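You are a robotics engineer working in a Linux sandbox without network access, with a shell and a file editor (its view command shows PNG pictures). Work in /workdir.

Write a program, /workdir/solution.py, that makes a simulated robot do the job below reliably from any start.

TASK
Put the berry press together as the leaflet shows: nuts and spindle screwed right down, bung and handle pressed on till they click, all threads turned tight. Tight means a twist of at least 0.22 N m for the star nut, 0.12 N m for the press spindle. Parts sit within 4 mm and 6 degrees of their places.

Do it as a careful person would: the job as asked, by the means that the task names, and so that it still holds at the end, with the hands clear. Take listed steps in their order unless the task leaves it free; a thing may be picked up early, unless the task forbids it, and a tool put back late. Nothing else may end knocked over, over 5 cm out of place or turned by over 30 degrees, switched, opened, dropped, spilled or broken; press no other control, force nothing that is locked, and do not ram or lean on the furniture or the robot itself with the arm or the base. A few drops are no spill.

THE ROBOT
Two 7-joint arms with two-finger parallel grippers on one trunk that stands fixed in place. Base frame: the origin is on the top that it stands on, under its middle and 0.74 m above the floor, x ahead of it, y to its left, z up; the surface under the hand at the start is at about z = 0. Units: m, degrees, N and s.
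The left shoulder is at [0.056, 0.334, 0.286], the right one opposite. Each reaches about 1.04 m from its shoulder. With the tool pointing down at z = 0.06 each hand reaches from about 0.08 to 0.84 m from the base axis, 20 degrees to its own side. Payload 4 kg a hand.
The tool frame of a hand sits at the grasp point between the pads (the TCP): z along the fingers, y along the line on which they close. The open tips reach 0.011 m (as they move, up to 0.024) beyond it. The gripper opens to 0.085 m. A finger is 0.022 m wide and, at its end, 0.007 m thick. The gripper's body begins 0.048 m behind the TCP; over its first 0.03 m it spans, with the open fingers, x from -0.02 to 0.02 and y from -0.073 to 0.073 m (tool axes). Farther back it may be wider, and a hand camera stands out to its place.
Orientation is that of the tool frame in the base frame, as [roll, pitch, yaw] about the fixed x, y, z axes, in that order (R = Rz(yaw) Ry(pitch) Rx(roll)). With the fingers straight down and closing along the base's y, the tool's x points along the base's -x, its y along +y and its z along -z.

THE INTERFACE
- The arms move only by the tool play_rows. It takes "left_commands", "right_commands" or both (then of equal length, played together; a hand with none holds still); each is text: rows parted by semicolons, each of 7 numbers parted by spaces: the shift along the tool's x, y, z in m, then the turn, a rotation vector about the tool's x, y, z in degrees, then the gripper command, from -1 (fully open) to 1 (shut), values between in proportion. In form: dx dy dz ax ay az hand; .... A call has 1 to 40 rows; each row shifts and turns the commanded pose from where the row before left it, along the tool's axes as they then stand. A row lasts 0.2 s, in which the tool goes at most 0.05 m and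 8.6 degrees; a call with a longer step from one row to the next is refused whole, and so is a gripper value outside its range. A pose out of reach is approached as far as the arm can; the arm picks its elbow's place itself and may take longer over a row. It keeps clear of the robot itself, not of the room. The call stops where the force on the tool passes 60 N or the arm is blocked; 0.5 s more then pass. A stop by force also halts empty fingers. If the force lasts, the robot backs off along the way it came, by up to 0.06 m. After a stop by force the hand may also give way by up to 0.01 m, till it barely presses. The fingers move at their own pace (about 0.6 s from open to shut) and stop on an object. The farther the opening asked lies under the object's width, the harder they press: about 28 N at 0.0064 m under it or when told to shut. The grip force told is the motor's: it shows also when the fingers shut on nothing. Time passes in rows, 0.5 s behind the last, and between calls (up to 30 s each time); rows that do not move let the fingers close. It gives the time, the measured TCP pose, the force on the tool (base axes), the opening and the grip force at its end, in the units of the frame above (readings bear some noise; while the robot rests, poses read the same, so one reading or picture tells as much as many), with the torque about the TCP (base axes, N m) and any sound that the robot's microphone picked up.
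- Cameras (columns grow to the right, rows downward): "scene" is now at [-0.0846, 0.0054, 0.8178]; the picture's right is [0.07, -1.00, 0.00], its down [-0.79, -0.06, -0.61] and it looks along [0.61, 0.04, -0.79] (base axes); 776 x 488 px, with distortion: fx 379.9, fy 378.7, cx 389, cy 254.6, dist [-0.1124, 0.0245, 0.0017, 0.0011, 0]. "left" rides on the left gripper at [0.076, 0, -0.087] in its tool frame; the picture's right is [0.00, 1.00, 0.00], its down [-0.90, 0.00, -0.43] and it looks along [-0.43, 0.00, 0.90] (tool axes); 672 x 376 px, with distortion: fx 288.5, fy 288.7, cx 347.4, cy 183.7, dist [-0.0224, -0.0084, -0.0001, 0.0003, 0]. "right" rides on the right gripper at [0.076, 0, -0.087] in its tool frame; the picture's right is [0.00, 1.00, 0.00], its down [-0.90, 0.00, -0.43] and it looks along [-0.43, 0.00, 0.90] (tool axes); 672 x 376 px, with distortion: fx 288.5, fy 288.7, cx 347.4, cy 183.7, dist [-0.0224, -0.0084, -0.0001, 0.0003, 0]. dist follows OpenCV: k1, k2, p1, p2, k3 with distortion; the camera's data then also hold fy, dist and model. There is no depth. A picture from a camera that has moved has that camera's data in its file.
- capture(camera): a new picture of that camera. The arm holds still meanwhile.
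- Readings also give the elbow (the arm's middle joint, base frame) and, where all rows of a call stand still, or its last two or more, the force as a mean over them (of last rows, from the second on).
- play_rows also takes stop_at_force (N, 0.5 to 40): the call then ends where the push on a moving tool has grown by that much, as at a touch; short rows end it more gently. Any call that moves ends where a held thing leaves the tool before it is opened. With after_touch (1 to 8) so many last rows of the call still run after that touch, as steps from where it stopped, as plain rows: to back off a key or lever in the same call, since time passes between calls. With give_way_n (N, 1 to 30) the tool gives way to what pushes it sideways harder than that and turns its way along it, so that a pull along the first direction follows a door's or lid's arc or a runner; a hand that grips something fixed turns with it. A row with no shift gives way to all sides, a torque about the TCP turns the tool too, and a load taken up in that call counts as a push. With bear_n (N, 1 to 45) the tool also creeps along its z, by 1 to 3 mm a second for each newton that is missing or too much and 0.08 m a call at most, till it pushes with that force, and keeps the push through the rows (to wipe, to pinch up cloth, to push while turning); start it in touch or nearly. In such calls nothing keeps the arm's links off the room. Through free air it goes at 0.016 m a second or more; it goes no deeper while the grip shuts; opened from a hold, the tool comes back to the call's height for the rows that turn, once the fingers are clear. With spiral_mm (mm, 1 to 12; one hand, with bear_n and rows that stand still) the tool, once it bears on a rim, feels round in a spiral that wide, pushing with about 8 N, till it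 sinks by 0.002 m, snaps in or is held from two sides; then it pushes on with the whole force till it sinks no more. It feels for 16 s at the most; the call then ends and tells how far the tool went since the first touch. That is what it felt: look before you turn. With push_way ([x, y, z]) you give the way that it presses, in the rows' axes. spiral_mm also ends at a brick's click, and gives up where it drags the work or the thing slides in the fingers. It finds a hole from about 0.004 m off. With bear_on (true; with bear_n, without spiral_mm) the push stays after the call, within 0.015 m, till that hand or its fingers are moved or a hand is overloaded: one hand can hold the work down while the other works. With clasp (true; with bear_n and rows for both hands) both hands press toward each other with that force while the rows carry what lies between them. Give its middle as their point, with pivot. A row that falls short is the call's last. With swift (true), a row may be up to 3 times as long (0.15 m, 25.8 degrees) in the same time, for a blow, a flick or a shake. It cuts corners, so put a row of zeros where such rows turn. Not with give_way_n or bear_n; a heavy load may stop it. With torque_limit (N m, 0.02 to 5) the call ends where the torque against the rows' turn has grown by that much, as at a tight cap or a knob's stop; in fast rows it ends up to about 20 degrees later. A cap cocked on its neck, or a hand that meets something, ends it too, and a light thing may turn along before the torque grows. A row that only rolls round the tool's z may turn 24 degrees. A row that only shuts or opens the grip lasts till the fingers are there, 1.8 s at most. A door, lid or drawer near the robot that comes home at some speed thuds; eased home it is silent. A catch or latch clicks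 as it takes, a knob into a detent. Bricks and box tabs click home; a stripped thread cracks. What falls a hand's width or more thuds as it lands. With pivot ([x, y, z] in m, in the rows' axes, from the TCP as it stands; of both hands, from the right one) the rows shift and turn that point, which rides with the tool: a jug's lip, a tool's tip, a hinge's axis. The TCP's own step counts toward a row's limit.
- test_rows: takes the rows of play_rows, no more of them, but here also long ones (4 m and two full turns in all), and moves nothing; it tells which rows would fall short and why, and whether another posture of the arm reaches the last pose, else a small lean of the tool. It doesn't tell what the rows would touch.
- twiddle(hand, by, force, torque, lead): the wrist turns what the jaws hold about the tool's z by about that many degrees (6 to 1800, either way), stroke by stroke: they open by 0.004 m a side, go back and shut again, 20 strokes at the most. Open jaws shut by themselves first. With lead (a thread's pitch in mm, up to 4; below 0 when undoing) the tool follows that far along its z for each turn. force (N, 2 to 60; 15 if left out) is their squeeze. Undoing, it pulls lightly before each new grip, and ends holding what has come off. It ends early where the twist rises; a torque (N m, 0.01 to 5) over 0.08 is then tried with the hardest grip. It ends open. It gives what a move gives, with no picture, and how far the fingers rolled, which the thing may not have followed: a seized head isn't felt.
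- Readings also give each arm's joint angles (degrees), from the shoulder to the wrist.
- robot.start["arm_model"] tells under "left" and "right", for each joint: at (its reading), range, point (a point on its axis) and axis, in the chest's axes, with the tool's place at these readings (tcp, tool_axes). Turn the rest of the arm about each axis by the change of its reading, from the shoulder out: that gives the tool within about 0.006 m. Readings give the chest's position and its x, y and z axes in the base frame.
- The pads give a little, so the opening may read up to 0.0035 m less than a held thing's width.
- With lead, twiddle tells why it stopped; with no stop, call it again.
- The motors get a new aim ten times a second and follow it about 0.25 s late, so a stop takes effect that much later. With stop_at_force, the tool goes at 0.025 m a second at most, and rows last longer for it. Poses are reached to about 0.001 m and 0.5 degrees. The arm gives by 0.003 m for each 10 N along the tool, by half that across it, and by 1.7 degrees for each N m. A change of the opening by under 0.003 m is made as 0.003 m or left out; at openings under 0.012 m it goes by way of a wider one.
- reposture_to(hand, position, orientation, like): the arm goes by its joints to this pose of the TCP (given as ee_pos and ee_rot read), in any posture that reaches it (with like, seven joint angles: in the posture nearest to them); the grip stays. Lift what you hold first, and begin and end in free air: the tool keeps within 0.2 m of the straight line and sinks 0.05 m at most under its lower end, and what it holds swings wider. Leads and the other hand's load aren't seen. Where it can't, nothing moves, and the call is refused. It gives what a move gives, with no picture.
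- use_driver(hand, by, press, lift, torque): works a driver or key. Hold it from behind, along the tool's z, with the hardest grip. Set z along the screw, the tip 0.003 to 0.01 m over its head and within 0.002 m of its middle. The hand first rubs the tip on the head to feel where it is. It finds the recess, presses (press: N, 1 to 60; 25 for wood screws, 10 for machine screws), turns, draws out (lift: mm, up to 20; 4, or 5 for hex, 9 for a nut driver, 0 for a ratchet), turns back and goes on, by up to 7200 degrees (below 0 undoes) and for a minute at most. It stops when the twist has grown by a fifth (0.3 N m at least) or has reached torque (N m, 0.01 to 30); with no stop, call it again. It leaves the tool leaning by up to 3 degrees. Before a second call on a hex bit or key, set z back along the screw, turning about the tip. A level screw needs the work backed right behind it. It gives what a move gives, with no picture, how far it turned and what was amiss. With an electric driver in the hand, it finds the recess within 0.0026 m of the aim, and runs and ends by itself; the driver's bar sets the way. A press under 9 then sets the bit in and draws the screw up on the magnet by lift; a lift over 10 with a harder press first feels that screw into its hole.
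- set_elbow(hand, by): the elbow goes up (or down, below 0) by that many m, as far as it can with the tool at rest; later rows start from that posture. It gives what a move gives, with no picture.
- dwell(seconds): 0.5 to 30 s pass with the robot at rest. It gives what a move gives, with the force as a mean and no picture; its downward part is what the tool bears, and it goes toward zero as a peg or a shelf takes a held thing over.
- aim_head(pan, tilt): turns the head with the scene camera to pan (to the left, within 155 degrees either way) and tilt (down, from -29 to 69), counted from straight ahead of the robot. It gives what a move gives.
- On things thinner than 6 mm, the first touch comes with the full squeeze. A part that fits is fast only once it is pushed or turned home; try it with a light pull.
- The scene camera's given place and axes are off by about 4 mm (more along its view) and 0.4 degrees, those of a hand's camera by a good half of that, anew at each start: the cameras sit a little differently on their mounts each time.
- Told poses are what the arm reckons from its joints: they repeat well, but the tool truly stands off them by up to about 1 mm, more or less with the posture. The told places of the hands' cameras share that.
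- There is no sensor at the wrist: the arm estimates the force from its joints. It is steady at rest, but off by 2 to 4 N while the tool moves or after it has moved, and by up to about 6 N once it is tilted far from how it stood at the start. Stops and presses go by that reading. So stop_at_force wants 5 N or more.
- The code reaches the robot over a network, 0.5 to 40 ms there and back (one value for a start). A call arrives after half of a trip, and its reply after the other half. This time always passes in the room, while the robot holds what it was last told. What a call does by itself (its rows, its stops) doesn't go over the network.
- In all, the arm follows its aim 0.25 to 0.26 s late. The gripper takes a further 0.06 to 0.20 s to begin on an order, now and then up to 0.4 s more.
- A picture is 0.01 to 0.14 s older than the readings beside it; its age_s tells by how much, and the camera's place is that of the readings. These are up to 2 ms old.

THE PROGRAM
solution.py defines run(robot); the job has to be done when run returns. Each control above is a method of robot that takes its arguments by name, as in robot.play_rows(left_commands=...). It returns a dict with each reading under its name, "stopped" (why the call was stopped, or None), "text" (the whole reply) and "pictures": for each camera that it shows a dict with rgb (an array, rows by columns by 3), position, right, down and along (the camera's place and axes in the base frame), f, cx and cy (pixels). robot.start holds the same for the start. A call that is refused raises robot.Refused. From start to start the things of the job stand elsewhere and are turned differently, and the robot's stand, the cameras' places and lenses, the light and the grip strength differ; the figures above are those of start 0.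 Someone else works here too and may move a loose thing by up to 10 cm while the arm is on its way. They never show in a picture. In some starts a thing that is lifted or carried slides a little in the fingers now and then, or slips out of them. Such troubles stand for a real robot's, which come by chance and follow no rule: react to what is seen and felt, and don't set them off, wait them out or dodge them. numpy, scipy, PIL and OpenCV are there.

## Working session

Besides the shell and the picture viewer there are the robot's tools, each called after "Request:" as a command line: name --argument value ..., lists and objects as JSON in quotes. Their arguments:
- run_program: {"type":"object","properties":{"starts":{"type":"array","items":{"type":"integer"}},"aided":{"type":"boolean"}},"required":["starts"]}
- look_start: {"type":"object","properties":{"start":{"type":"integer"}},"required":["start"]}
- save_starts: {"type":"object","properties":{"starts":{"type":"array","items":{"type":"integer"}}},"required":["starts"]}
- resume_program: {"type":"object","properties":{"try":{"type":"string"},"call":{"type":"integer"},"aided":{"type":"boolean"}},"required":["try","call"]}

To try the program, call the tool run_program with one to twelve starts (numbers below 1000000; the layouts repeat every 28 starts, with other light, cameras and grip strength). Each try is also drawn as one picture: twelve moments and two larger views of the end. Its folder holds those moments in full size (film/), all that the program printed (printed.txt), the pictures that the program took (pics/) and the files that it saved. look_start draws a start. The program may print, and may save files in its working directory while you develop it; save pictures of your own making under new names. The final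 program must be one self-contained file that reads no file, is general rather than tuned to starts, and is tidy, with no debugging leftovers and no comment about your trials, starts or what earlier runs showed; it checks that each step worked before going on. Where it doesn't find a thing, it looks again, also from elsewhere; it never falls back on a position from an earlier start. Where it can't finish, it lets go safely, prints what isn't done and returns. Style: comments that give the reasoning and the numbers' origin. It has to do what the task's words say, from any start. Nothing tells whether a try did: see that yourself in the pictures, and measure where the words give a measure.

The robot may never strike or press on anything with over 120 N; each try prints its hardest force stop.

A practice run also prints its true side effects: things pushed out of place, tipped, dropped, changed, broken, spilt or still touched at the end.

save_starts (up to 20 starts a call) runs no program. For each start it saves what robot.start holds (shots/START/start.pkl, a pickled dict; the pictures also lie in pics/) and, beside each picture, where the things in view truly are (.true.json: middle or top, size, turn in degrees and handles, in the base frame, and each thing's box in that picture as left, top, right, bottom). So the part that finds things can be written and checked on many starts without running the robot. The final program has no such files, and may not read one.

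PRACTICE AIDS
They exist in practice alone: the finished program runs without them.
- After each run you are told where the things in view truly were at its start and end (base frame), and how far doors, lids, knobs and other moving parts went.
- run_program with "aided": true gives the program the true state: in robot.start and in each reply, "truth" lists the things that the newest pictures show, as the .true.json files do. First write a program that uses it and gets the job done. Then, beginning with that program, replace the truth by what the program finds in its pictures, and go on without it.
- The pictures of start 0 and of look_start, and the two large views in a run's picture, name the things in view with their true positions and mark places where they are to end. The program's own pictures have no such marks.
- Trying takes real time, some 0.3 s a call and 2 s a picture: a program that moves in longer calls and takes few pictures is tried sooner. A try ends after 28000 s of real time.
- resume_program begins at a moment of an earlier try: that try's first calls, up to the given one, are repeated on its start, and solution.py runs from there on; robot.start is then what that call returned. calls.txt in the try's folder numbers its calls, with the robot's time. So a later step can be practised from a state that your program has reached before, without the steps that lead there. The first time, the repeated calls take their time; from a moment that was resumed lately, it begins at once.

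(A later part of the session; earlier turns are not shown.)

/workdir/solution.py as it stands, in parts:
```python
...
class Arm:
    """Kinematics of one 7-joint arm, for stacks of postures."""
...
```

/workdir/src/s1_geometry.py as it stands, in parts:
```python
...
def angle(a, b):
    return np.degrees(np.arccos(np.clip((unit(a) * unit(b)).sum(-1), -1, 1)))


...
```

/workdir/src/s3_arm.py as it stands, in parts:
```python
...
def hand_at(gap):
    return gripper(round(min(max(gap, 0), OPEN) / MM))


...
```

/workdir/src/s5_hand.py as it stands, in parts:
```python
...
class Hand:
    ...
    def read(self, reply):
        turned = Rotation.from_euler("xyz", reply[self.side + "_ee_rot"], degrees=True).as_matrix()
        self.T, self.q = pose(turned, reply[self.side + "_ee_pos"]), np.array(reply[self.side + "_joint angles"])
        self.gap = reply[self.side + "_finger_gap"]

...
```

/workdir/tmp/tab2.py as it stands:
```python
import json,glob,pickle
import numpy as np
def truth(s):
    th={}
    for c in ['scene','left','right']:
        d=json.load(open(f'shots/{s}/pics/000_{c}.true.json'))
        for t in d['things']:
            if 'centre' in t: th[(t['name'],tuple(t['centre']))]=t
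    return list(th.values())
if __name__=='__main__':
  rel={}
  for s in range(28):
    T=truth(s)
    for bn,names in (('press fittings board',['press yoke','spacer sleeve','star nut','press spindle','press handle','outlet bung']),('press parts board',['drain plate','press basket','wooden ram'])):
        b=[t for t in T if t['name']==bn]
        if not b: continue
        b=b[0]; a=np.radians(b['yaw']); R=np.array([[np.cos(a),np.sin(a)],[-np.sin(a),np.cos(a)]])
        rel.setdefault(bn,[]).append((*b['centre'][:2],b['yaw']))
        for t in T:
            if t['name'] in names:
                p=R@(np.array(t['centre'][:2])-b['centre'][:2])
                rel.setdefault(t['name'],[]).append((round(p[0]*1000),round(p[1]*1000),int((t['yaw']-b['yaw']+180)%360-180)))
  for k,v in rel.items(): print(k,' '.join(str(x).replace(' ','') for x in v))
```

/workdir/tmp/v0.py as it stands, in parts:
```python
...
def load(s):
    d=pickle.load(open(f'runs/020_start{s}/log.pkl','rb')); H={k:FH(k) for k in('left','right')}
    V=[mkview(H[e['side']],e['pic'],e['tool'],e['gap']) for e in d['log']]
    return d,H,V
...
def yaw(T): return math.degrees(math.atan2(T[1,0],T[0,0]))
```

```bash
cd /workdir; for d in 015 016 017 018; do echo == $d; ls runs/${d}_start0 | tr '\n' ' '; echo; head -c 1500 runs/${d}_start0/printed.txt; done
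```

```text
== 015
calls.txt film film.png pics printed.txt solution.py sp_above.pkl sp_above.png sp_held.pkl sp_held.png sp_touch.pkl sp_touch.png sp_tw0.pkl sp_tw0.png sp_tw1.pkl sp_tw1.png sp_tw2.pkl sp_tw2.png spho0.pkl spho0.png spho1.pkl spho1.png spho2.pkl spho2.png 
sp grip t 619.1 [0.4401, 0.4171, 0.0362] [-179.9, -0.2, -66.4] F [-1.6, 0.4, 2.6] T [0.06, -0.32, -0.02] gap 0.0116 27.6 []
sp up t 621.8 [0.4405, 0.4173, 0.2357] [-180.0, 0.0, -66.0] F [-0.2, 0.1, -1.2] T [0.04, -0.04, -0.14] gap 0.0116 27.6 []
handover 159.71493765765905 [-0.49 -0.38  0.79] (np.float64(28.71271553550997), np.float64(41.00799803344336))
pre t 637.3 [0.4984, -0.0176, 0.3584] [160.1, 33.2, -175.2] F [2.2, -2.3, 0.6] T [0.25, 0.24, 0.34] gap 0.0448 0.0 []
at t 639.8 [0.5182, -0.0033, 0.3274] [160.1, 33.2, -175.2] F [2.9, -2.1, -0.6] T [0.19, 0.18, 0.34] gap 0.0448 0.0 []
[ 0.51823743 -0.0028483   0.32762305]
shut t 641.0 [0.5181, -0.003, 0.3276] [160.1, 33.2, -175.2] F [1.7, -1.5, -0.3] T [0.39, 0.17, 0.22] gap 0.0288 27.4 []
shut t 641.0 [0.5353, 0.0282, 0.2973] [125.8, 47.7, 48.9] F [-1.9, -0.1, -0.5] T [0.25, 0.08, 0.14] gap 0.0116 27.6 []
free t 645.0 [0.5184, -0.0029, 0.3282] [160.2, 33.1, -175.2] F [1.8, -0.8, -1.0] T [0.21, -0.08, 0.3] gap 0.0288 28.1 []
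  fine 0 [-0.1 -0.1  0.1]
sp above t 658.6 [0.4433, 0.0313, 0.2781] [179.9, 0.1, 96.8] F [-0.4, 1.8, 0.4] T [-0.25, -0.23, -0.07] gap 0.0288 27.8 []
sp down t 660.3 [0.4439, 0.0311, 0.2516] [179.9, -0.2, 96.8] F [-0.4, -1.1, 0.4] T [-0.03, -0.3, -0.05] gap 0.0288 27.6 []
   expected z 0.258
bear t 662.4 [0.4438, 0.0311, 0.2516] [179.9, -0.2, 96.7] F [0.5, -2.6, 4.9] T [-0.05, -0.26, -0.03] gap 0.0288 27.3 []
tw t 685.1 [0.4443, 0.0306, 0.2475] [179.7, 0.5, -83.0] F [-1.5, 0.2, 0.7] T [-0.07, -0.29, 0.01]== 016
calls.txt film film.png handle_above.pkl handle_above.png handle_done.pkl handle_done.png handle_held.pkl handle_held.png handle_in.pkl handle_in.png handle_touch.pkl handle_touch.png pics printed.txt solution.py sp_end.pkl sp_end.png sp_top.pkl sp_top.png 
tw t 784.0 [0.4439, 0.0301, 0.2362] [-179.1, 0.8, -83.3] F [0.5, -0.3, -0.4] T [0.03, -0.09, 0.19] gap 0.044 0.1 ['fingers rolled: 360.0', 'strokes: 3']
tw t 823.6 [0.4443, 0.0302, 0.2322] [-178.9, -0.5, -19.8] F [-0.1, -0.6, 0.2] T [0.22, -0.11, 0.07] gap 0.044 0.0 ['fingers rolled: 325.0', 'strokes: 4', 'stopped: the twist at the wrist rose to the torque asked for']
handle grip t 845.1 [0.5545, 0.4838, 0.0399] [-180.0, 0.0, -34.4] F [-1.1, 0.3, 1.7] T [0.11, -0.03, -0.08] gap 0.024 27.9 []
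handle up t 847.5 [0.5544, 0.4828, 0.1882] [180.0, 0.0, -33.9] F [-0.5, -0.3, 0.7] T [0.26, -0.05, -0.12] gap 0.0 21.3 []
  fine 2 [-0.4  0.2 -0.3]
handle above t 854.8 [0.443, 0.0316, 0.2826] [-179.9, -0.1, -83.2] F [-2.0, -1.2, 1.5] T [0.27, -0.15, 0.07] gap 0.0 21.7 []
handle down t 856.8 [0.4434, 0.0314, 0.2601] [-179.9, -0.1, -83.2] F [-1.2, 1.0, 3.4] T [-0.06, -0.03, 0.07] gap 0.0 21.1 ["stopped in row 7 (left hand): the force on the tool changed by as much as was asked; the commanded pose now lies on the row's line, as far along as the tool got"]
   expected z 0.253
bear15 t 860.4 [0.4433, 0.0313, 0.2601] [-179.7, -0.2, -83.2] F [-3.4, 3.0, 15.1] T [-0.01, 0.0, 0.08] gap 0.0 17.8 []
bear25 t 862.9 [0.4433, 0.0313, 0.26] [-179.5, -0.3, -83.2] F [-4.7, 4.5, 23.9] T [0.04, 0.04, 0.07] gap 0.0 18.4 []
== 017
calls.txt film film.png h0.pkl h0.png h1.pkl h1.png h2.pkl h2.png handle_above.pkl handle_above.png handle_done.pkl handle_done.png handle_in.pkl handle_in.png handle_touch.pkl handle_touch.png pics printed.txt solution.py 
 grip t 878.5 [0.5604, 0.5017, 0.0369] [179.9, -0.2, -38.1] F [-0.4, 0.0, 1.5] T [0.09, 0.0, -0.08] gap 0.0 22.6 []
up t 881.6 [0.5618, 0.5009, 0.3365] [179.9, -0.4, -38.2] F [-0.4, -1.3, 0.2] T [0.28, 0.03, -0.05] gap 0.0 22.9 []
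  fine 2 [-0.1  0.2 -0.5]
handle above t 890.0 [0.4433, 0.0315, 0.2815] [180.0, 0.4, -82.8] F [-1.0, -0.2, 0.3] T [0.2, -0.01, 0.05] gap 0.0 22.4 []
handle down t 891.5 [0.4434, 0.0314, 0.2704] [180.0, 0.4, -82.8] F [-0.3, 0.7, 2.5] T [0.03, 0.09, 0.02] gap 0.0 22.3 ["stopped in row 5 (left hand): the force on the tool changed by as much as was asked; the commanded pose now lies on the row's line, as far along as the tool got"]
   expected z 0.252
bear10 t 895.1 [0.4434, 0.031, 0.2703] [-179.9, -0.1, -83.3] F [-3.0, 0.2, 9.9] T [0.26, -0.18, 0.08] gap 0.0 17.7 []
bear15 t 897.6 [0.4434, 0.0309, 0.2703] [-179.8, -0.1, -83.3] F [-3.7, 1.2, 14.9] T [0.3, -0.15, 0.08] gap 0.0 17.9 []
bear25 t 900.1 [0.4434, 0.0309, 0.2702] [-179.6, -0.1, -83.3] F [-5.4, 2.9, 25.4] T [0.38, -0.08, 0.08] gap 0.0 17.1 []
== 018
above.pkl above.png calls.txt film film.png handle_done.pkl handle_done.png in.pkl in.png pics printed.txt solution.py touch.pkl touch.png 
above t 857.2 [0.4434, 0.0318, 0.2831] [-179.9, -0.2, -82.9] F [-0.4, 0.2, 0.8] T [0.03, 0.01, 0.02] gap 0.024 28.2 []
touch t 859.5 [0.4432, 0.0311, 0.254] [180.0, -0.2, -82.9] F [-1.2, -1.1, 2.9] T [0.12, -0.09, -0.09] gap 0.024 28.4 ["stopped in row 9 (left hand): the force on the tool changed by as much as was asked; the commanded pose now lies on the row's line, as far along as the tool got"]
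bear6 t 862.3 [0.4431, 0.0313, 0.2539] [-179.9, -0.3, -82.9] F [-1.5, -2.8, 7.2] T [0.16, -0.05, -0.05] gap 0.024 27.5 []
bear9 t 864.0 [0.4431, 0.0313, 0.2539] [-179.9, -0.4, -82.9] F [-1.7, -2.3, 8.9] T [0.15, -0.04, -0.07] gap 0.024 28.1 []
bear12 t 865.8 [0.4432, 0.0313, 0.2538] [-179.9, -0.4, -82.9] F [-2.0, -2.0, 10.8] T [0.16, -0.02, -0.06] gap 0.024 28.0 []
bear15 t 867.5 [0.4433, 0.0312, 0.2538] [-179.8, -0.4, -82.9] F [-2.4, -1.3, 14.1] T [0.18, 0.02, -0.06] gap 0.024 28.1 []
bear20 t 869.1 [0.4436, 0.031, 0.2536] [-179.6, -0.5, -82.9] F [-3.5, -0.3, 19.2] T [0.17, 0.0, -0.06] gap 0.024 27.8 []
bear28 t 870.9 [0.443, 0.0306, 0.2488] [-179.5, -0.5, -82.9] F [-4.5, 1.5, 23.5] T [-0.02, 0.0, -0.17] gap 0.024 27.4 ['heard: snap']
pull t 872.9 [0.4429, 0.0307, 0.2488] [-179.6, -0.7, -83.0] F [0.5, -3.6, 1.4] T [0.18, 0.05, -0.08] gap 0.024 27.9 ["stopped in row 2 (left hand): the force on the tool changed by as much as was asked; the commanded pose now lies on the row's line, as far along as the tool got"]
dict_keys(['stopped', 'text', 'clock', 'left_ee_pos', 'left_ee_rot', 'le
```

```bash
cd /workdir; cat dev/lib2.py | head -80; cat dev/e9.py; for d in 012 013 014; do echo == $d; cut -c1-260 runs/${d}_start0/printed.txt | head -24; done
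```

```text
import builtins
def quiet(f, *a, **k):
    global print
    print = lambda *a, **k: None
    try: return f(*a, **k)
    finally: print = builtins.print
def rep(b, h, tag):
    r = b.last; t = r['text'].split('\n')
    extra = [l for l in t if not l.startswith(('left_', 'right_', 'chest', 'head', 'clock', 'left j', 'right j'))]
    print(tag, 't', r['clock'], r[h + '_ee_pos'], r[h + '_ee_rot'], 'F', r[h + '_force'], 'T', r[h + '_ft_torque'], 'gap', r[h + '_finger_gap'], r[h + '_gripper_force'], extra)
def frame(z, x):
    z = np.array(z, float); z /= np.linalg.norm(z); x = np.array(x, float); x = x - z * (x @ z); x /= np.linalg.norm(x)
    return np.c_[x, np.cross(z, x), z]
def G(b, h, p, R):
    if not quiet(goto, b, h, p, R): print('REFUSED', h, p)
def M(b, h, p, R=None, **k):
    quiet(b.move, h, np.array(p), R, **k)
def GAP(b, h, g): quiet(b.gap, h, g)
def settle(b, h): b.play(h, [[0] * 6 + [b.grip[h]]] * 3)
def shot(b, h, name):
    settle(b, h); pic = b.cap(h, name); p, R = b.pose(h)
    pickle.dump(dict(pic=pic, p=p, R=R, gap=b.last[h + '_finger_gap']), open(name + '.pkl', 'wb'))
BC = np.array([.4434, .0313, 0]); BR = Rz(96.9)
def B(x, y, z): return BC + BR @ [x, y, z]
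def pick(b, h, p, R, gap, tag, up=0.12):
    p = np.array(p); G(b, h, [p[0], p[1], max(.25, p[2] + .06)], R); GAP(b, h, gap)
    M(b, h, p + [0, 0, .03], R); M(b, h, p, R, step=.01); settle(b, h); GAP(b, h, 0); rep(b, h, tag + ' grip')
    M(b, h, p + [0, 0, up], R); shot(b, h, tag + '_held'); rep(b, h, tag + ' up')
def G(b, h, p, R):
    if not quiet(goto, b, h, p, R): raise Exception('refused %s %s' % (h, p))
def find_handover(b, gL, gRs, at):
    """gL: (R,p) of the left tool in the part frame; gRs: the same for the right tool."""
    best = None; rng = np.random.default_rng(0)
    for Rp in Rot.random(1500, rng).as_matrix():
        RL = Rp @ gL[0]
        if RL[2, 2] > -0.2 or RL[1, 2] > -0.2: continue
        qL, mL = b.arms['left'].best(at + Rp @ gL[1], RL, np.array(b.last['left_joint angles']))
        for g in gRs:
            RR = Rp @ g[0]
            if RR[2, 2] > -0.2 or RR[1, 2] < 0.2: continue
            qR, mR = b.arms['right'].best(at + Rp @ g[1], RR, np.array(b.last['right_joint angles']))
            mR = min(mR, b.arms['right'].best(at + Rp @ g[1] - RR[:, 2] * .13, RR, qR)[1])
            c = np.abs(qL - b.last['left_joint angles']).max() + np.abs(qR - b.last['right_joint angles']).max() + 20 * max(0, 20 - min(mL, mR))
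            if best is None or c < best[0]: best = (c, Rp, g, mL, mR)
    print('handover', best[0], best[1][:, 2].round(2), best[3:]); return best[1], best[2]
def handover(b, gL, gRs, gapR, gapL, tag):
    at = np.array([.56, .03, .26]); Rp, g = find_handover(b, gL, gRs, at)
    RL, pL, RR, pR = Rp @ gL[0], at + Rp @ gL[1], Rp @ g[0], at + Rp @ g[1]; a = -RR[:, 2]
    G(b, 'left', pL, RL)
    G(b, 'right', pR + a * .12, RR); GAP(b, 'right', gapR); M(b, 'right', pR + a * .04, RR); shot(b, 'right', tag + 'ho0'); rep(b, 'right', 'pre')
    M(b, 'right', pR, RR, step=.01); shot(b, 'right', tag + 'ho1'); rep(b, 'right', 'at'); print(pR)
    GAP(b, 'right', 0); rep(b, 'right', 'shut'); rep(b, 'left', 'shut')
    GAP(b, 'left', gapL); M(b, 'left', pL - RL[:, 2] * .1, RL); shot(b, 'right', tag + 'ho2'); rep(b, 'right', 'free')
    G(b, 'left', [.5, .35, .3], down(60))
def fine(b, h, p, R, n=2):
    for k in range(n):
        b.play(h, b.rows(h, [(np.array(p), R)]) + [[0] * 6 + [b.grip[h]]] * 2)
        e = (b.pose(h)[0] - p) * 1000
        if np.abs(e).max() < .35: break
    print('  fine', k, e.round(1))
def put(b, h, p, R, rise, tag, gap, lift=.02):
    p = np.array(p); hi = p + [0, 0, rise]
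    G(b, h, [p[0], p[1], max(hi[2] + .02, .3)], R); fine(b, h, hi, R, 3); shot(b, h, tag + '_above'); rep(b, h, tag + ' above')
    M(b, h, p - [0, 0, .008], R, step=.005, stop_at_force=7); rep(b, h, tag + ' down'); print('   expected z', p[2])
    if gap:
        GAP(b, h, gap); M(b, h, [p[0], p[1], .3], R); shot(b, h, tag + '_done')
def run(robot):
    b = Bot(robot); h = 'left'; b.grip[h] = 1 - 2 * .048 / .085
    for k in range(3):
        r = b.do('twiddle', hand=h, by=360, force=15, lead=1.5, torque=0.3); rep(b, h, 'tw'); print(r['text'][:300])
        shot(b, h, 'nut1_tw%d' % k)
        if r['fingers rolled'] < 340: break
    r = b.do('twiddle', hand=h, by=90, force=15, lead=1.5, torque=0.4); rep(b, h, 'tw again')
    p, R = b.pose(h); M(b, h, p + [0, 0, .08], R)
    R = down(109)
    pick(b, h, [.661, .322, .009 + .027], R, .05, 'nut2', .25)
    R = down(30)
    put(b, h, B(-.085, 0, .177 + .027), R, .02, 'nut2', 0)
    p0, R0 = b.pose(h); print(b.last['left_joint angles'])
    b.play(h, [[0] * 6 + [1]] * 2, bear_n=5); rep(b, h, 'bear')
    for k in range(12):
        M(b, h, b.pose(h)[0], R0)
        r = b.play(h, [[0, 0, 0, 0, 0, -20, b.grip[h]]] * 0 + [[0, 0, 0, 0, 0, 0, b.grip[h]]])
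        break
    GAP(b, h, .046)
    for k in range(10):
        b.play(h, [[0, 0, 0, 0, 0, -24, b.grip[h]]] * 10 + [[0] * 6 + [b.grip[h]]]); rep(b, h, 'back')
        GAP(b, h, 0); rep(b, h, 'shut')
        r = b.play(h, [[0, 0, 0.0001, 0, 0, 24, b.grip[h]]] * 10, torque_limit=0.25); rep(b, h, 'turn'); print(r['left_joint angles'])
        GAP(b, h, .046)
        if r['stopped']: break
    shot(b, h, 'nut2_end')
    p, R = b.pose(h); M(b, h, p + [0, 0, .08], R)
== 012
plate grip t 67.8 [0.6426, -0.1774, 0.0456] [179.9, -0.1, 96.9] F [0.6, 0.2, 0.4] T [0.08, -0.14, 0.06] gap 0.022 27.7 []
plate up t 71.1 [0.6426, -0.1772, 0.2645] [179.8, 0.3, 97.0] F [-0.5, 0.4, -1.4] T [0.09, -0.43, 0.13] gap 0.022 28.0 []
  fine 2 [0.2 0.5 1.5]
plate above t 78.7 [0.4435, 0.0318, 0.0926] [-180.0, -1.0, 97.0] F [-2.3, -6.4, 11.0] T [1.61, -0.2, 0.28] gap 0.022 28.0 []
plate down t 79.7 [0.4428, 0.0322, 0.092] [179.6, -1.5, 97.4] F [-0.1, -1.7, 2.2] T [0.44, -0.18, 0.14] gap 0.022 27.7 ["stopped in row 3 (right hand): the force on the tool changed by as much as was asked; the commanded pose now lies on the row's line, as far
   expected z 0.055999999999999994
basket grip t 92.7 [0.7282, -0.331, 0.0894] [179.9, -0.2, 96.9] F [1.0, 0.7, 0.8] T [-0.25, -0.06, 0.21] gap 0.0104 27.6 []
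basket up t 96.0 [0.7283, -0.33, 0.284] [179.8, 0.2, 97.0] F [-1.3, 1.4, -2.4] T [-0.22, -0.43, 0.02] gap 0.0104 27.6 []
  fine 2 [-0.3  0.2 -0.5]
basket above t 104.3 [0.4898, 0.0371, 0.1448] [-179.8, -0.1, 96.9] F [-0.4, -0.5, -2.8] T [0.1, -0.35, -0.09] gap 0.01 27.3 []
basket down t 106.8 [0.4903, 0.0377, 0.1085] [180.0, -0.1, 96.9] F [-0.8, -0.4, -1.1] T [0.01, -0.54, 0.14] gap 0.0104 27.8 ["stopped in row 10 (right hand): the force on the tool changed by as much as was asked; the commanded pose now lies on the row's line, 
   expected z 0.10500000000000001
ram grip t 119.9 [0.4295, -0.2516, 0.0989] [179.9, -0.1, 97.0] F [-0.9, -0.5, -0.7] T [-0.13, -0.36, -0.17] gap 0.0236 27.7 []
ram up t 122.5 [0.4296, -0.2495, 0.2992] [-179.9, 0.4, 97.1] F [-0.1, 1.4, -0.5] T [-0.18, -0.12, 0.04] gap 0.0236 28.0 []
  fine 0 [ 0.1 -0.1  0.3]
ram above t 128.2 [0.4436, 0.0314, 0.2154] [179.9, 0.4, 97.3] F [-0.6, -1.3, 0.2] T [0.19, -0.34, 0.06] gap 0.0236 27.9 []
ram down t 132.2 [0.4439, 0.0309, 0.1422] [180.0, 0.1, 97.0] F [0.6, 0.1, -0.2] T [0.1, -0.06, 0.04] gap 0.0236 28.5 ["stopped in row 17 (right hand): the force on the tool changed by as much as was asked; the commanded pose now lies on the row's line, as far 
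   expected z 0.14
sl1 grip t 148.5 [0.4363, 0.2308, 0.1369] [-179.9, -0.2, -83.0] F [-1.4, -0.8, 0.8] T [0.17, -0.16, 0.04] gap 0.0188 27.8 []
sl1 up t 151.1 [0.4362, 0.2301, 0.3366] [-179.9, 0.2, -83.0] F [-0.5, 0.6, -0.3] T [-0.11, 0.0, -0.13] gap 0.0188 28.1 []
  fine 2 [-0.9  0.3 -0.4]
sl1 above t 157.4 [0.4323, 0.1159, 0.3136] [-179.5, 0.4, -83.0] F [-0.9, -0.5, -0.4] T [0.13, -0.03, -0.02] gap 0.0188 27.9 []
sl1 down t 165.2 [0.4328, 0.1155, 0.1459] [-179.9, 0.1, -83.0] F [-0.4, -0.1, 1.5] T [0.04, 0.01, -0.03] gap 0.0188 27.7 ["stopped in row 36 (left hand): the force on the tool changed by as much as was asked; the commanded pose now lies on the row's line, as f
   expected z 0.14400000000000002
== 013
sl2 grip t 176.1 [0.4309, 0.3002, 0.1369] [-179.8, -0.1, -83.0] F [0.2, -0.9, 1.3] T [0.21, -0.03, 0.11] gap 0.0188 27.9 []
sl2 up t 178.7 [0.43, 0.2989, 0.3361] [-179.9, 0.3, -83.0] F [-0.7, -0.7, 0.0] T [0.17, -0.03, -0.09] gap 0.0188 27.5 []
  fine 1 [ 0.3 -0.3 -0.3]
sl2 above t 186.0 [0.454, -0.0534, 0.3136] [-179.8, -0.2, -82.6] F [-1.7, 0.6, 0.4] T [-0.09, -0.22, 0.06] gap 0.0188 27.5 []
sl2 down t 193.9 [0.454, -0.0542, 0.1459] [-179.8, 0.3, -83.1] F [-1.2, 0.6, 1.7] T [-0.14, -0.17, 0.03] gap 0.0188 27.7 ["stopped in row 36 (left hand): the force on the tool changed by as much as was asked; the commanded pose now lies on the row's line, as f
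   expected z 0.14400000000000002
yoke grip t 206.3 [0.5286, 0.32, 0.0351] [180.0, -0.4, -83.2] F [-0.4, -0.4, 0.6] T [0.12, 0.01, -0.08] gap 0.03 26.8 []
yoke up t 209.3 [0.5287, 0.3179, 0.2849] [-179.8, 0.2, -82.8] F [0.3, -0.6, -2.6] T [0.25, 0.16, -0.03] gap 0.03 27.7 []
  fine 2 [ 0.4 -0.3 -0.4]
yoke above t 216.4 [0.4438, 0.031, 0.2136] [179.9, 0.1, -83.1] F [-1.1, -0.2, -2.1] T [0.04, -0.03, 0.13] gap 0.03 28.2 []
yoke down t 218.9 [0.4432, 0.0311, 0.176] [-179.7, -0.4, -83.1] F [-0.3, 0.2, -0.5] T [0.12, 0.09, -0.04] gap 0.03 27.8 ["stopped in row 10 (left hand): the force on the tool changed by as much as was asked; the commanded pose now lies on the row's line, as fa
   expected z 0.174
nut1 grip t 231.4 [0.6343, 0.2488, 0.0349] [-179.9, -0.3, -85.2] F [-1.2, -0.5, 0.8] T [0.11, -0.14, 0.02] gap 0.032 27.9 []
nut1 up t 234.4 [0.6363, 0.2497, 0.2864] [179.7, 0.0, -84.8] F [-0.5, 0.9, 1.5] T [-0.08, -0.05, -0.07] gap 0.032 27.7 []
  fine 2 [0.3 0.4 0.6]
nut1 above t 241.2 [0.4335, 0.1161, 0.2244] [-180.0, -0.3, -85.3] F [-1.8, -0.9, 1.0] T [0.27, -0.12, -0.11] gap 0.032 27.4 []
nut1 down t 243.1 [0.4332, 0.1158, 0.2006] [179.9, 0.3, -85.3] F [0.4, 0.5, 1.7] T [-0.04, 0.09, 0.04] gap 0.032 27.6 ["stopped in row 6 (left hand): the force on the tool changed by as much as was asked; the commanded pose now lies on the row's line, as far a
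   expected z 0.204
bear t 245.6 [0.4332, 0.1158, 0.2006] [179.9, 0.3, -85.3] F [0.2, 0.5, 3.7] T [-0.04, 0.13, 0.03] gap 0.032 27.4 []
tw t 277.7 [0.4335, 0.1145, 0.1993] [179.7, 0.8, -84.9] F [-0.1, 0.3, 0.7] T [0.04, 0.08, -0.09] gap 0.048 0.0 ['fingers rolled: 360.0', 'strokes: 4']
{'stopped': None, 'clock': 277.7, 'head pan, tilt': [4.1, 52.3], 'fingers rolled': 360.0, 'strokes': 4, 'pictures': {}} [5.4, 28.0, -36.3, 97.1, 18.9, 61.9, 37.1]
tw t 312.9 [0.4335, 0.1138, 0.1977] [179.7, 0.7, -85.1] F [-0.4, -0.3, 1.8] T [0.16, 0.07, -0.03] gap 0.048 0.1 ['fingers rolled: 360.0', 'strokes: 4']
{'stopped': None, 'clock': 312.9, 'head pan, tilt': [4.1, 52.3], 'fingers rolled': 360.0, 'strokes': 4, 'pictures': {}} [6.4, 27.7, -34.6, 97.3, 17.8, 61.3, 38.3]
tw t 347.8 [0.4335, 0.1143, 0.1961] [179.8, 0.8, -85.6] F [-0.5, -0.3, 0.7] T [0.05, 0.0, 0.03] gap 0.048 0.0 ['fingers rolled: 360.0', 'strokes: 4']
== 014
tw t 466.9 [0.4334, 0.1144, 0.1931] [179.3, 0.9, -103.4] F [0.3, -0.2, 1.8] T [0.07, 0.19, -0.03] gap 0.048 0.0 ['fingers rolled: 11.0', 'strokes: 2', 'stopped: the twist at the wrist rose to the torque asked for']
clock: 466.9
left_ee_pos: [0.4334, 0.1144, 0.1931]
left_ee_rot: [179.3, 0.9, -103.4]
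left_force: [0.3, -0.2, 1.8]
left_mean force: [0.01, -0.16, 1.94]
left_ft_torque: [0.07, 0.19, -0.03]
left_finger_gap: 0.048
left_gripper_force: 0.0
left_joint angles: [7.4, 28.0, -33.5, 97.5, 17.8, 60.9, 56.5]
left
tw again t 480.0 [0.4334, 0.1147, 0.193] [179.7, 0.9, -115.8] F [-1.4, 0.0, 0.9] T [0.16, -0.09, 0.05] gap 0.048 0.0 ['fingers rolled: 10.0', 'strokes: 2', 'stopped: the twist at the wrist rose to the torque asked for']
nut2 grip t 489.2 [0.6603, 0.3217, 0.0367] [-179.9, 0.0, -71.0] F [-1.3, 0.0, 1.8] T [0.14, -0.15, -0.07] gap 0.032 27.3 []
nut2 up t 492.0 [0.6615, 0.3231, 0.2852] [179.8, 0.1, -71.0] F [-0.9, -1.5, 0.1] T [0.3, -0.08, -0.06] gap 0.032 28.2 []
  fine 0 [-0.2  0.2 -0.1]
nut2 above t 496.8 [0.4534, -0.053, 0.2242] [-179.7, 0.2, -150.3] F [0.3, 0.0, 0.9] T [0.06, 0.06, -0.05] gap 0.032 27.5 []
nut2 down t 498.8 [0.4547, -0.0538, 0.2024] [179.8, 0.2, -149.8] F [-0.7, -0.3, 4.1] T [0.11, -0.1, 0.09] gap 0.032 27.5 ["stopped in row 6 (left hand): the force on the tool changed by as much as was asked; the commanded pose now lies on the row's line, as fa
   expected z 0.204
[27.7, 41.5, -32.1, 71.8, 21.9, 72.8, 90.1]
bear t 499.7 [0.4546, -0.0537, 0.2024] [179.9, 0.2, -149.8] F [1.5, -2.5, 4.3] T [0.16, -0.02, 0.08] gap 0.032 28.0 []
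back t 506.4 [0.454, -0.0528, 0.2008] [180.0, -0.2, 90.3] F [-1.2, -0.2, 1.9] T [0.11, -0.14, -0.01] gap 0.046 0.1 []
shut t 508.0 [0.4543, -0.0528, 0.2009] [180.0, -0.2, 90.2] F [-1.8, 0.1, 1.5] T [0.09, -0.23, 0.03] gap 0.032 28.3 []
turn t 511.7 [0.4529, -0.0544, 0.2005] [-179.8, -0.2, -150.2] F [-4.1, -3.5, 0.9] T [-0.03, -0.1, 0.03] gap 0.032 27.8 []
[14.1, 55.7, -71.5, 71.8, 51.7, 85.5, 71.4]
```

```bash
cd /workdir; python - <<'EOF'
exec(open('tmp/v0.py').read())
for s in (26,21):
    for t in truth(s): print(s,{k:v for k,v in t.items() if k not in('box',)})
    F=pickle.load(open(f'tmp/found{s}.pkl','rb'))
    for n,T in F['things']:
        if T is not None: print('   ',n,'xyaw',round(yaw(T)),'zyaw',round(math.degrees(math.atan2(T[1,2],T[0,2]))),angle(T[:3,2],Z).round())
st=pickle.load(open('shots/0/start.pkl','rb')); print(st['arm_model']['left']['range']); a=Arm(st,'left'); print(a.upper,a.fore,a.hand,a.shoulder)
print(len(hand_at(.03)[0].points),len(hand_at(.03)[1].points),[len(k.shape.points) for k in (BUNG,PLATE,BASKET,RAM,SLEEVE,YOKE,NUT,SPINDLE,HANDLE)])
EOF
```

```text
26 {'name': 'berry press base', 'centre': [0.498, 0.085, 0.089], 'size': [0.216, 0.181, 0.177], 'yaw': 47.0, 'tilt': 0, 'foot_top_z': [0.0, 0.177]}
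26 {'name': 'drain plate', 'centre': [0.409, -0.121, 0.024], 'size': [0.116, 0.116, 0.03], 'yaw': 50.0, 'tilt': 0, 'foot_top_z': [0.009, 0.039]}
26 {'name': 'press basket', 'centre': [0.326, -0.252, 0.052], 'size': [0.104, 0.102, 0.085], 'yaw': -39.0, 'tilt': 0, 'foot_top_z': [0.009, 0.094]}
26 {'name': 'wooden ram', 'centre': [0.216, -0.058, 0.055], 'size': [0.083, 0.083, 0.091], 'yaw': 99.0, 'tilt': 0, 'foot_top_z': [0.009, 0.1]}
26 {'name': 'press yoke', 'centre': [0.715, 0.272, 0.02], 'size': [0.204, 0.03, 0.022], 'yaw': 51.0, 'tilt': 0, 'foot_top_z': [0.009, 0.031]}
26 {'name': 'spacer sleeve', 'centre': [0.587, 0.277, 0.075], 'size': [0.019, 0.019, 0.132], 'yaw': 49.0, 'tilt': 0, 'foot_top_z': [0.009, 0.141]}
26 {'name': 'spacer sleeve', 'centre': [0.633, 0.33, 0.075], 'size': [0.019, 0.019, 0.132], 'yaw': 49.0, 'tilt': 0, 'foot_top_z': [0.009, 0.141]}
26 {'name': 'star nut', 'centre': [0.775, 0.15, 0.02], 'size': [0.037, 0.032, 0.022], 'yaw': 78.0, 'tilt': 0, 'foot_top_z': [0.009, 0.031]}
26 {'name': 'star nut', 'centre': [0.77, 0.244, 0.02], 'size': [0.037, 0.032, 0.022], 'yaw': 124.0, 'tilt': 0, 'foot_top_z': [0.009, 0.031]}
26 {'name': 'press spindle', 'centre': [0.665, 0.404, 0.021], 'size': [0.03, 0.03, 0.092], 'yaw': 169.0, 'tilt': 82, 'foot_top_z': [-0.004, 0.045]}
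26 {'name': 'press handle', 'centre': [0.855, 0.42, 0.012], 'size': [0.104, 0.024, 0.024], 'yaw': 145.0, 'tilt': 90, 'foot_top_z': [-0.004, 0.028]}
26 {'name': 'outlet bung', 'centre': [0.858, 0.231, 0.018], 'size': [0.019, 0.019, 0.036], 'yaw': -42.0, 'tilt': 96, 'foot_top_z': [0.007, 0.03]}
26 {'name': 'berry press leaflet', 'centre': [0.307, 0.281, 0.133], 'size': [0.42, 0.193, 0.265], 'yaw': 51.0, 'tilt': 0, 'foot_top_z': [0.0, 0.265]}
26 {'name': 'press parts board', 'centre': [0.309, -0.135, 0.005], 'size': [0.3, 0.29, 0.009], 'yaw': 50.0, 'tilt': 0, 'foot_top_z': [0.0, 0.009]}
    leaflet xyaw 51 zyaw -53 0.0
    base xyaw 47 zyaw 2 0.0
    press basket xyaw -3 zyaw 45 0.0
    drain plate xyaw -6 zyaw -39 0.0
    wooden ram xyaw 0 zyaw -61 0.0
    press yoke xyaw 51 zyaw 49 0.0
    spacer sleeve xyaw -4 zyaw -76 0.0
    spacer sleeve xyaw -1 zyaw -179 0.0
    star nut xyaw 92 zyaw 3 0.0
    star nut xyaw 164 zyaw -30 0.0
    press handle xyaw 147 zyaw 57 90.0
    x tall xyaw 0 zyaw -3 0.0
    x low xyaw 0 zyaw -53 0.0
    press spindle xyaw 143 zyaw 53 82.0
    outlet bung xyaw 48 zyaw -42 94.0
21 {'name': 'berry press base', 'centre': [0.428, 0.077, 0.089], 'size': [0.216, 0.181, 0.177], 'yaw': 85.0, 'tilt': 0, 'foot_top_z': [0.0, 0.177]}
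21 {'name': 'drain plate', 'centre': [0.483, -0.287, 0.024], 'size': [0.116, 0.116, 0.03], 'yaw': 158.0, 'tilt': 0, 'foot_top_z': [0.009, 0.039]}
21 {'name': 'press basket', 'centre': [0.64, -0.293, 0.05], 'size': [0.104, 0.102, 0.085], 'yaw': 170.0, 'tilt': 10, 'foot_top_z': [-0.001, 0.102]}
21 {'name': 'wooden ram', 'centre': [0.33, -0.254, 0.053], 'size': [0.083, 0.083, 0.091], 'yaw': -79.0, 'tilt': 14, 'foot_top_z': [-0.002, 0.109]}
21 {'name': 'press yoke', 'centre': [0.481, 0.359, 0.02], 'size': [0.204, 0.03, 0.022], 'yaw': 86.0, 'tilt': 0, 'foot_top_z': [0.009, 0.031]}
21 {'name': 'spacer sleeve', 'centre': [0.372, 0.291, 0.075], 'size': [0.019, 0.019, 0.132], 'yaw': 84.0, 'tilt': 0, 'foot_top_z': [0.009, 0.141]}
21 {'name': 'spacer sleeve', 'centre': [0.38, 0.361, 0.075], 'size': [0.019, 0.019, 0.132], 'yaw': 84.0, 'tilt': 0, 'foot_top_z': [0.009, 0.141]}
21 {'name': 'star nut', 'centre': [0.649, 0.256, 0.016], 'size': [0.037, 0.032, 0.022], 'yaw': 81.0, 'tilt': 90, 'foot_top_z': [-0.008, 0.04]}
21 {'name': 'star nut', 'centre': [0.603, 0.343, 0.02], 'size': [0.037, 0.032, 0.022], 'yaw': 43.0, 'tilt': 0, 'foot_top_z': [0.009, 0.031]}
21 {'name': 'press spindle', 'centre': [0.367, 0.423, 0.021], 'size': [0.03, 0.03, 0.092], 'yaw': 140.0, 'tilt': 79, 'foot_top_z': [-0.003, 0.044]}
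21 {'name': 'press handle', 'centre': [0.477, 0.508, 0.021], 'size': [0.104, 0.024, 0.024], 'yaw': -15.0, 'tilt': 0, 'foot_top_z': [0.009, 0.033]}
21 {'name': 'outlet bung', 'centre': [0.577, 0.443, 0.018], 'size': [0.019, 0.019, 0.036], 'yaw': -12.0, 'tilt': 93, 'foot_top_z': [0.008, 0.029]}
21 {'name': 'press fittings board', 'centre': [0.484, 0.389, 0.02], 'size': [0.3, 0.29, 0.039], 'yaw': 84.0, 'tilt': 0, 'foot_top_z': [0.0, 0.039]}
21 {'name': 'berry press leaflet', 'centre': [0.167, -0.028, 0.133], 'size': [0.42, 0.193, 0.265], 'yaw': 89.0, 'tilt': 0, 'foot_top_z': [0.0, 0.265]}
21 {'name': 'press parts board', 'centre': [0.485, -0.215, 0.005], 'size': [0.3, 0.29, 0.009], 'yaw': 90.0, 'tilt': 0, 'foot_top_z': [0.0, 0.009]}
    leaflet xyaw 89 zyaw 15 0.0
    base xyaw 84 zyaw 122 0.0
    press basket xyaw 4 zyaw -3 10.0
    drain plate xyaw 4 zyaw 111 0.0
    wooden ram xyaw 1 zyaw 179 13.0
    press yoke xyaw 86 zyaw -48 0.0
    spacer sleeve xyaw -5 zyaw -81 0.0
    spacer sleeve xyaw 0 zyaw 146 0.0
    star nut xyaw 13 zyaw 52 0.0
    star nut xyaw 82 zyaw -8 90.0
    press handle xyaw 165 zyaw -146 0.0
    x tall xyaw 0 zyaw -54 0.0
    x low xyaw 0 zyaw -162 0.0
    press spindle xyaw 50 zyaw -40 82.0
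    outlet bung xyaw 79 zyaw -11 94.0
[[-175.0, 175.0], [-126.0, 126.0], [-175.0, 175.0], [2.0, 145.0], [-175.0, 175.0], [-117.0, 117.0], [-175.0, 175.0]]
0.42080578512328876 0.31438976597781565 0.30950030010638474 [0.06 0.33 0.29]
408 1276 [160, 1193, 1308, 632, 284, 744, 196, 276, 400]
```

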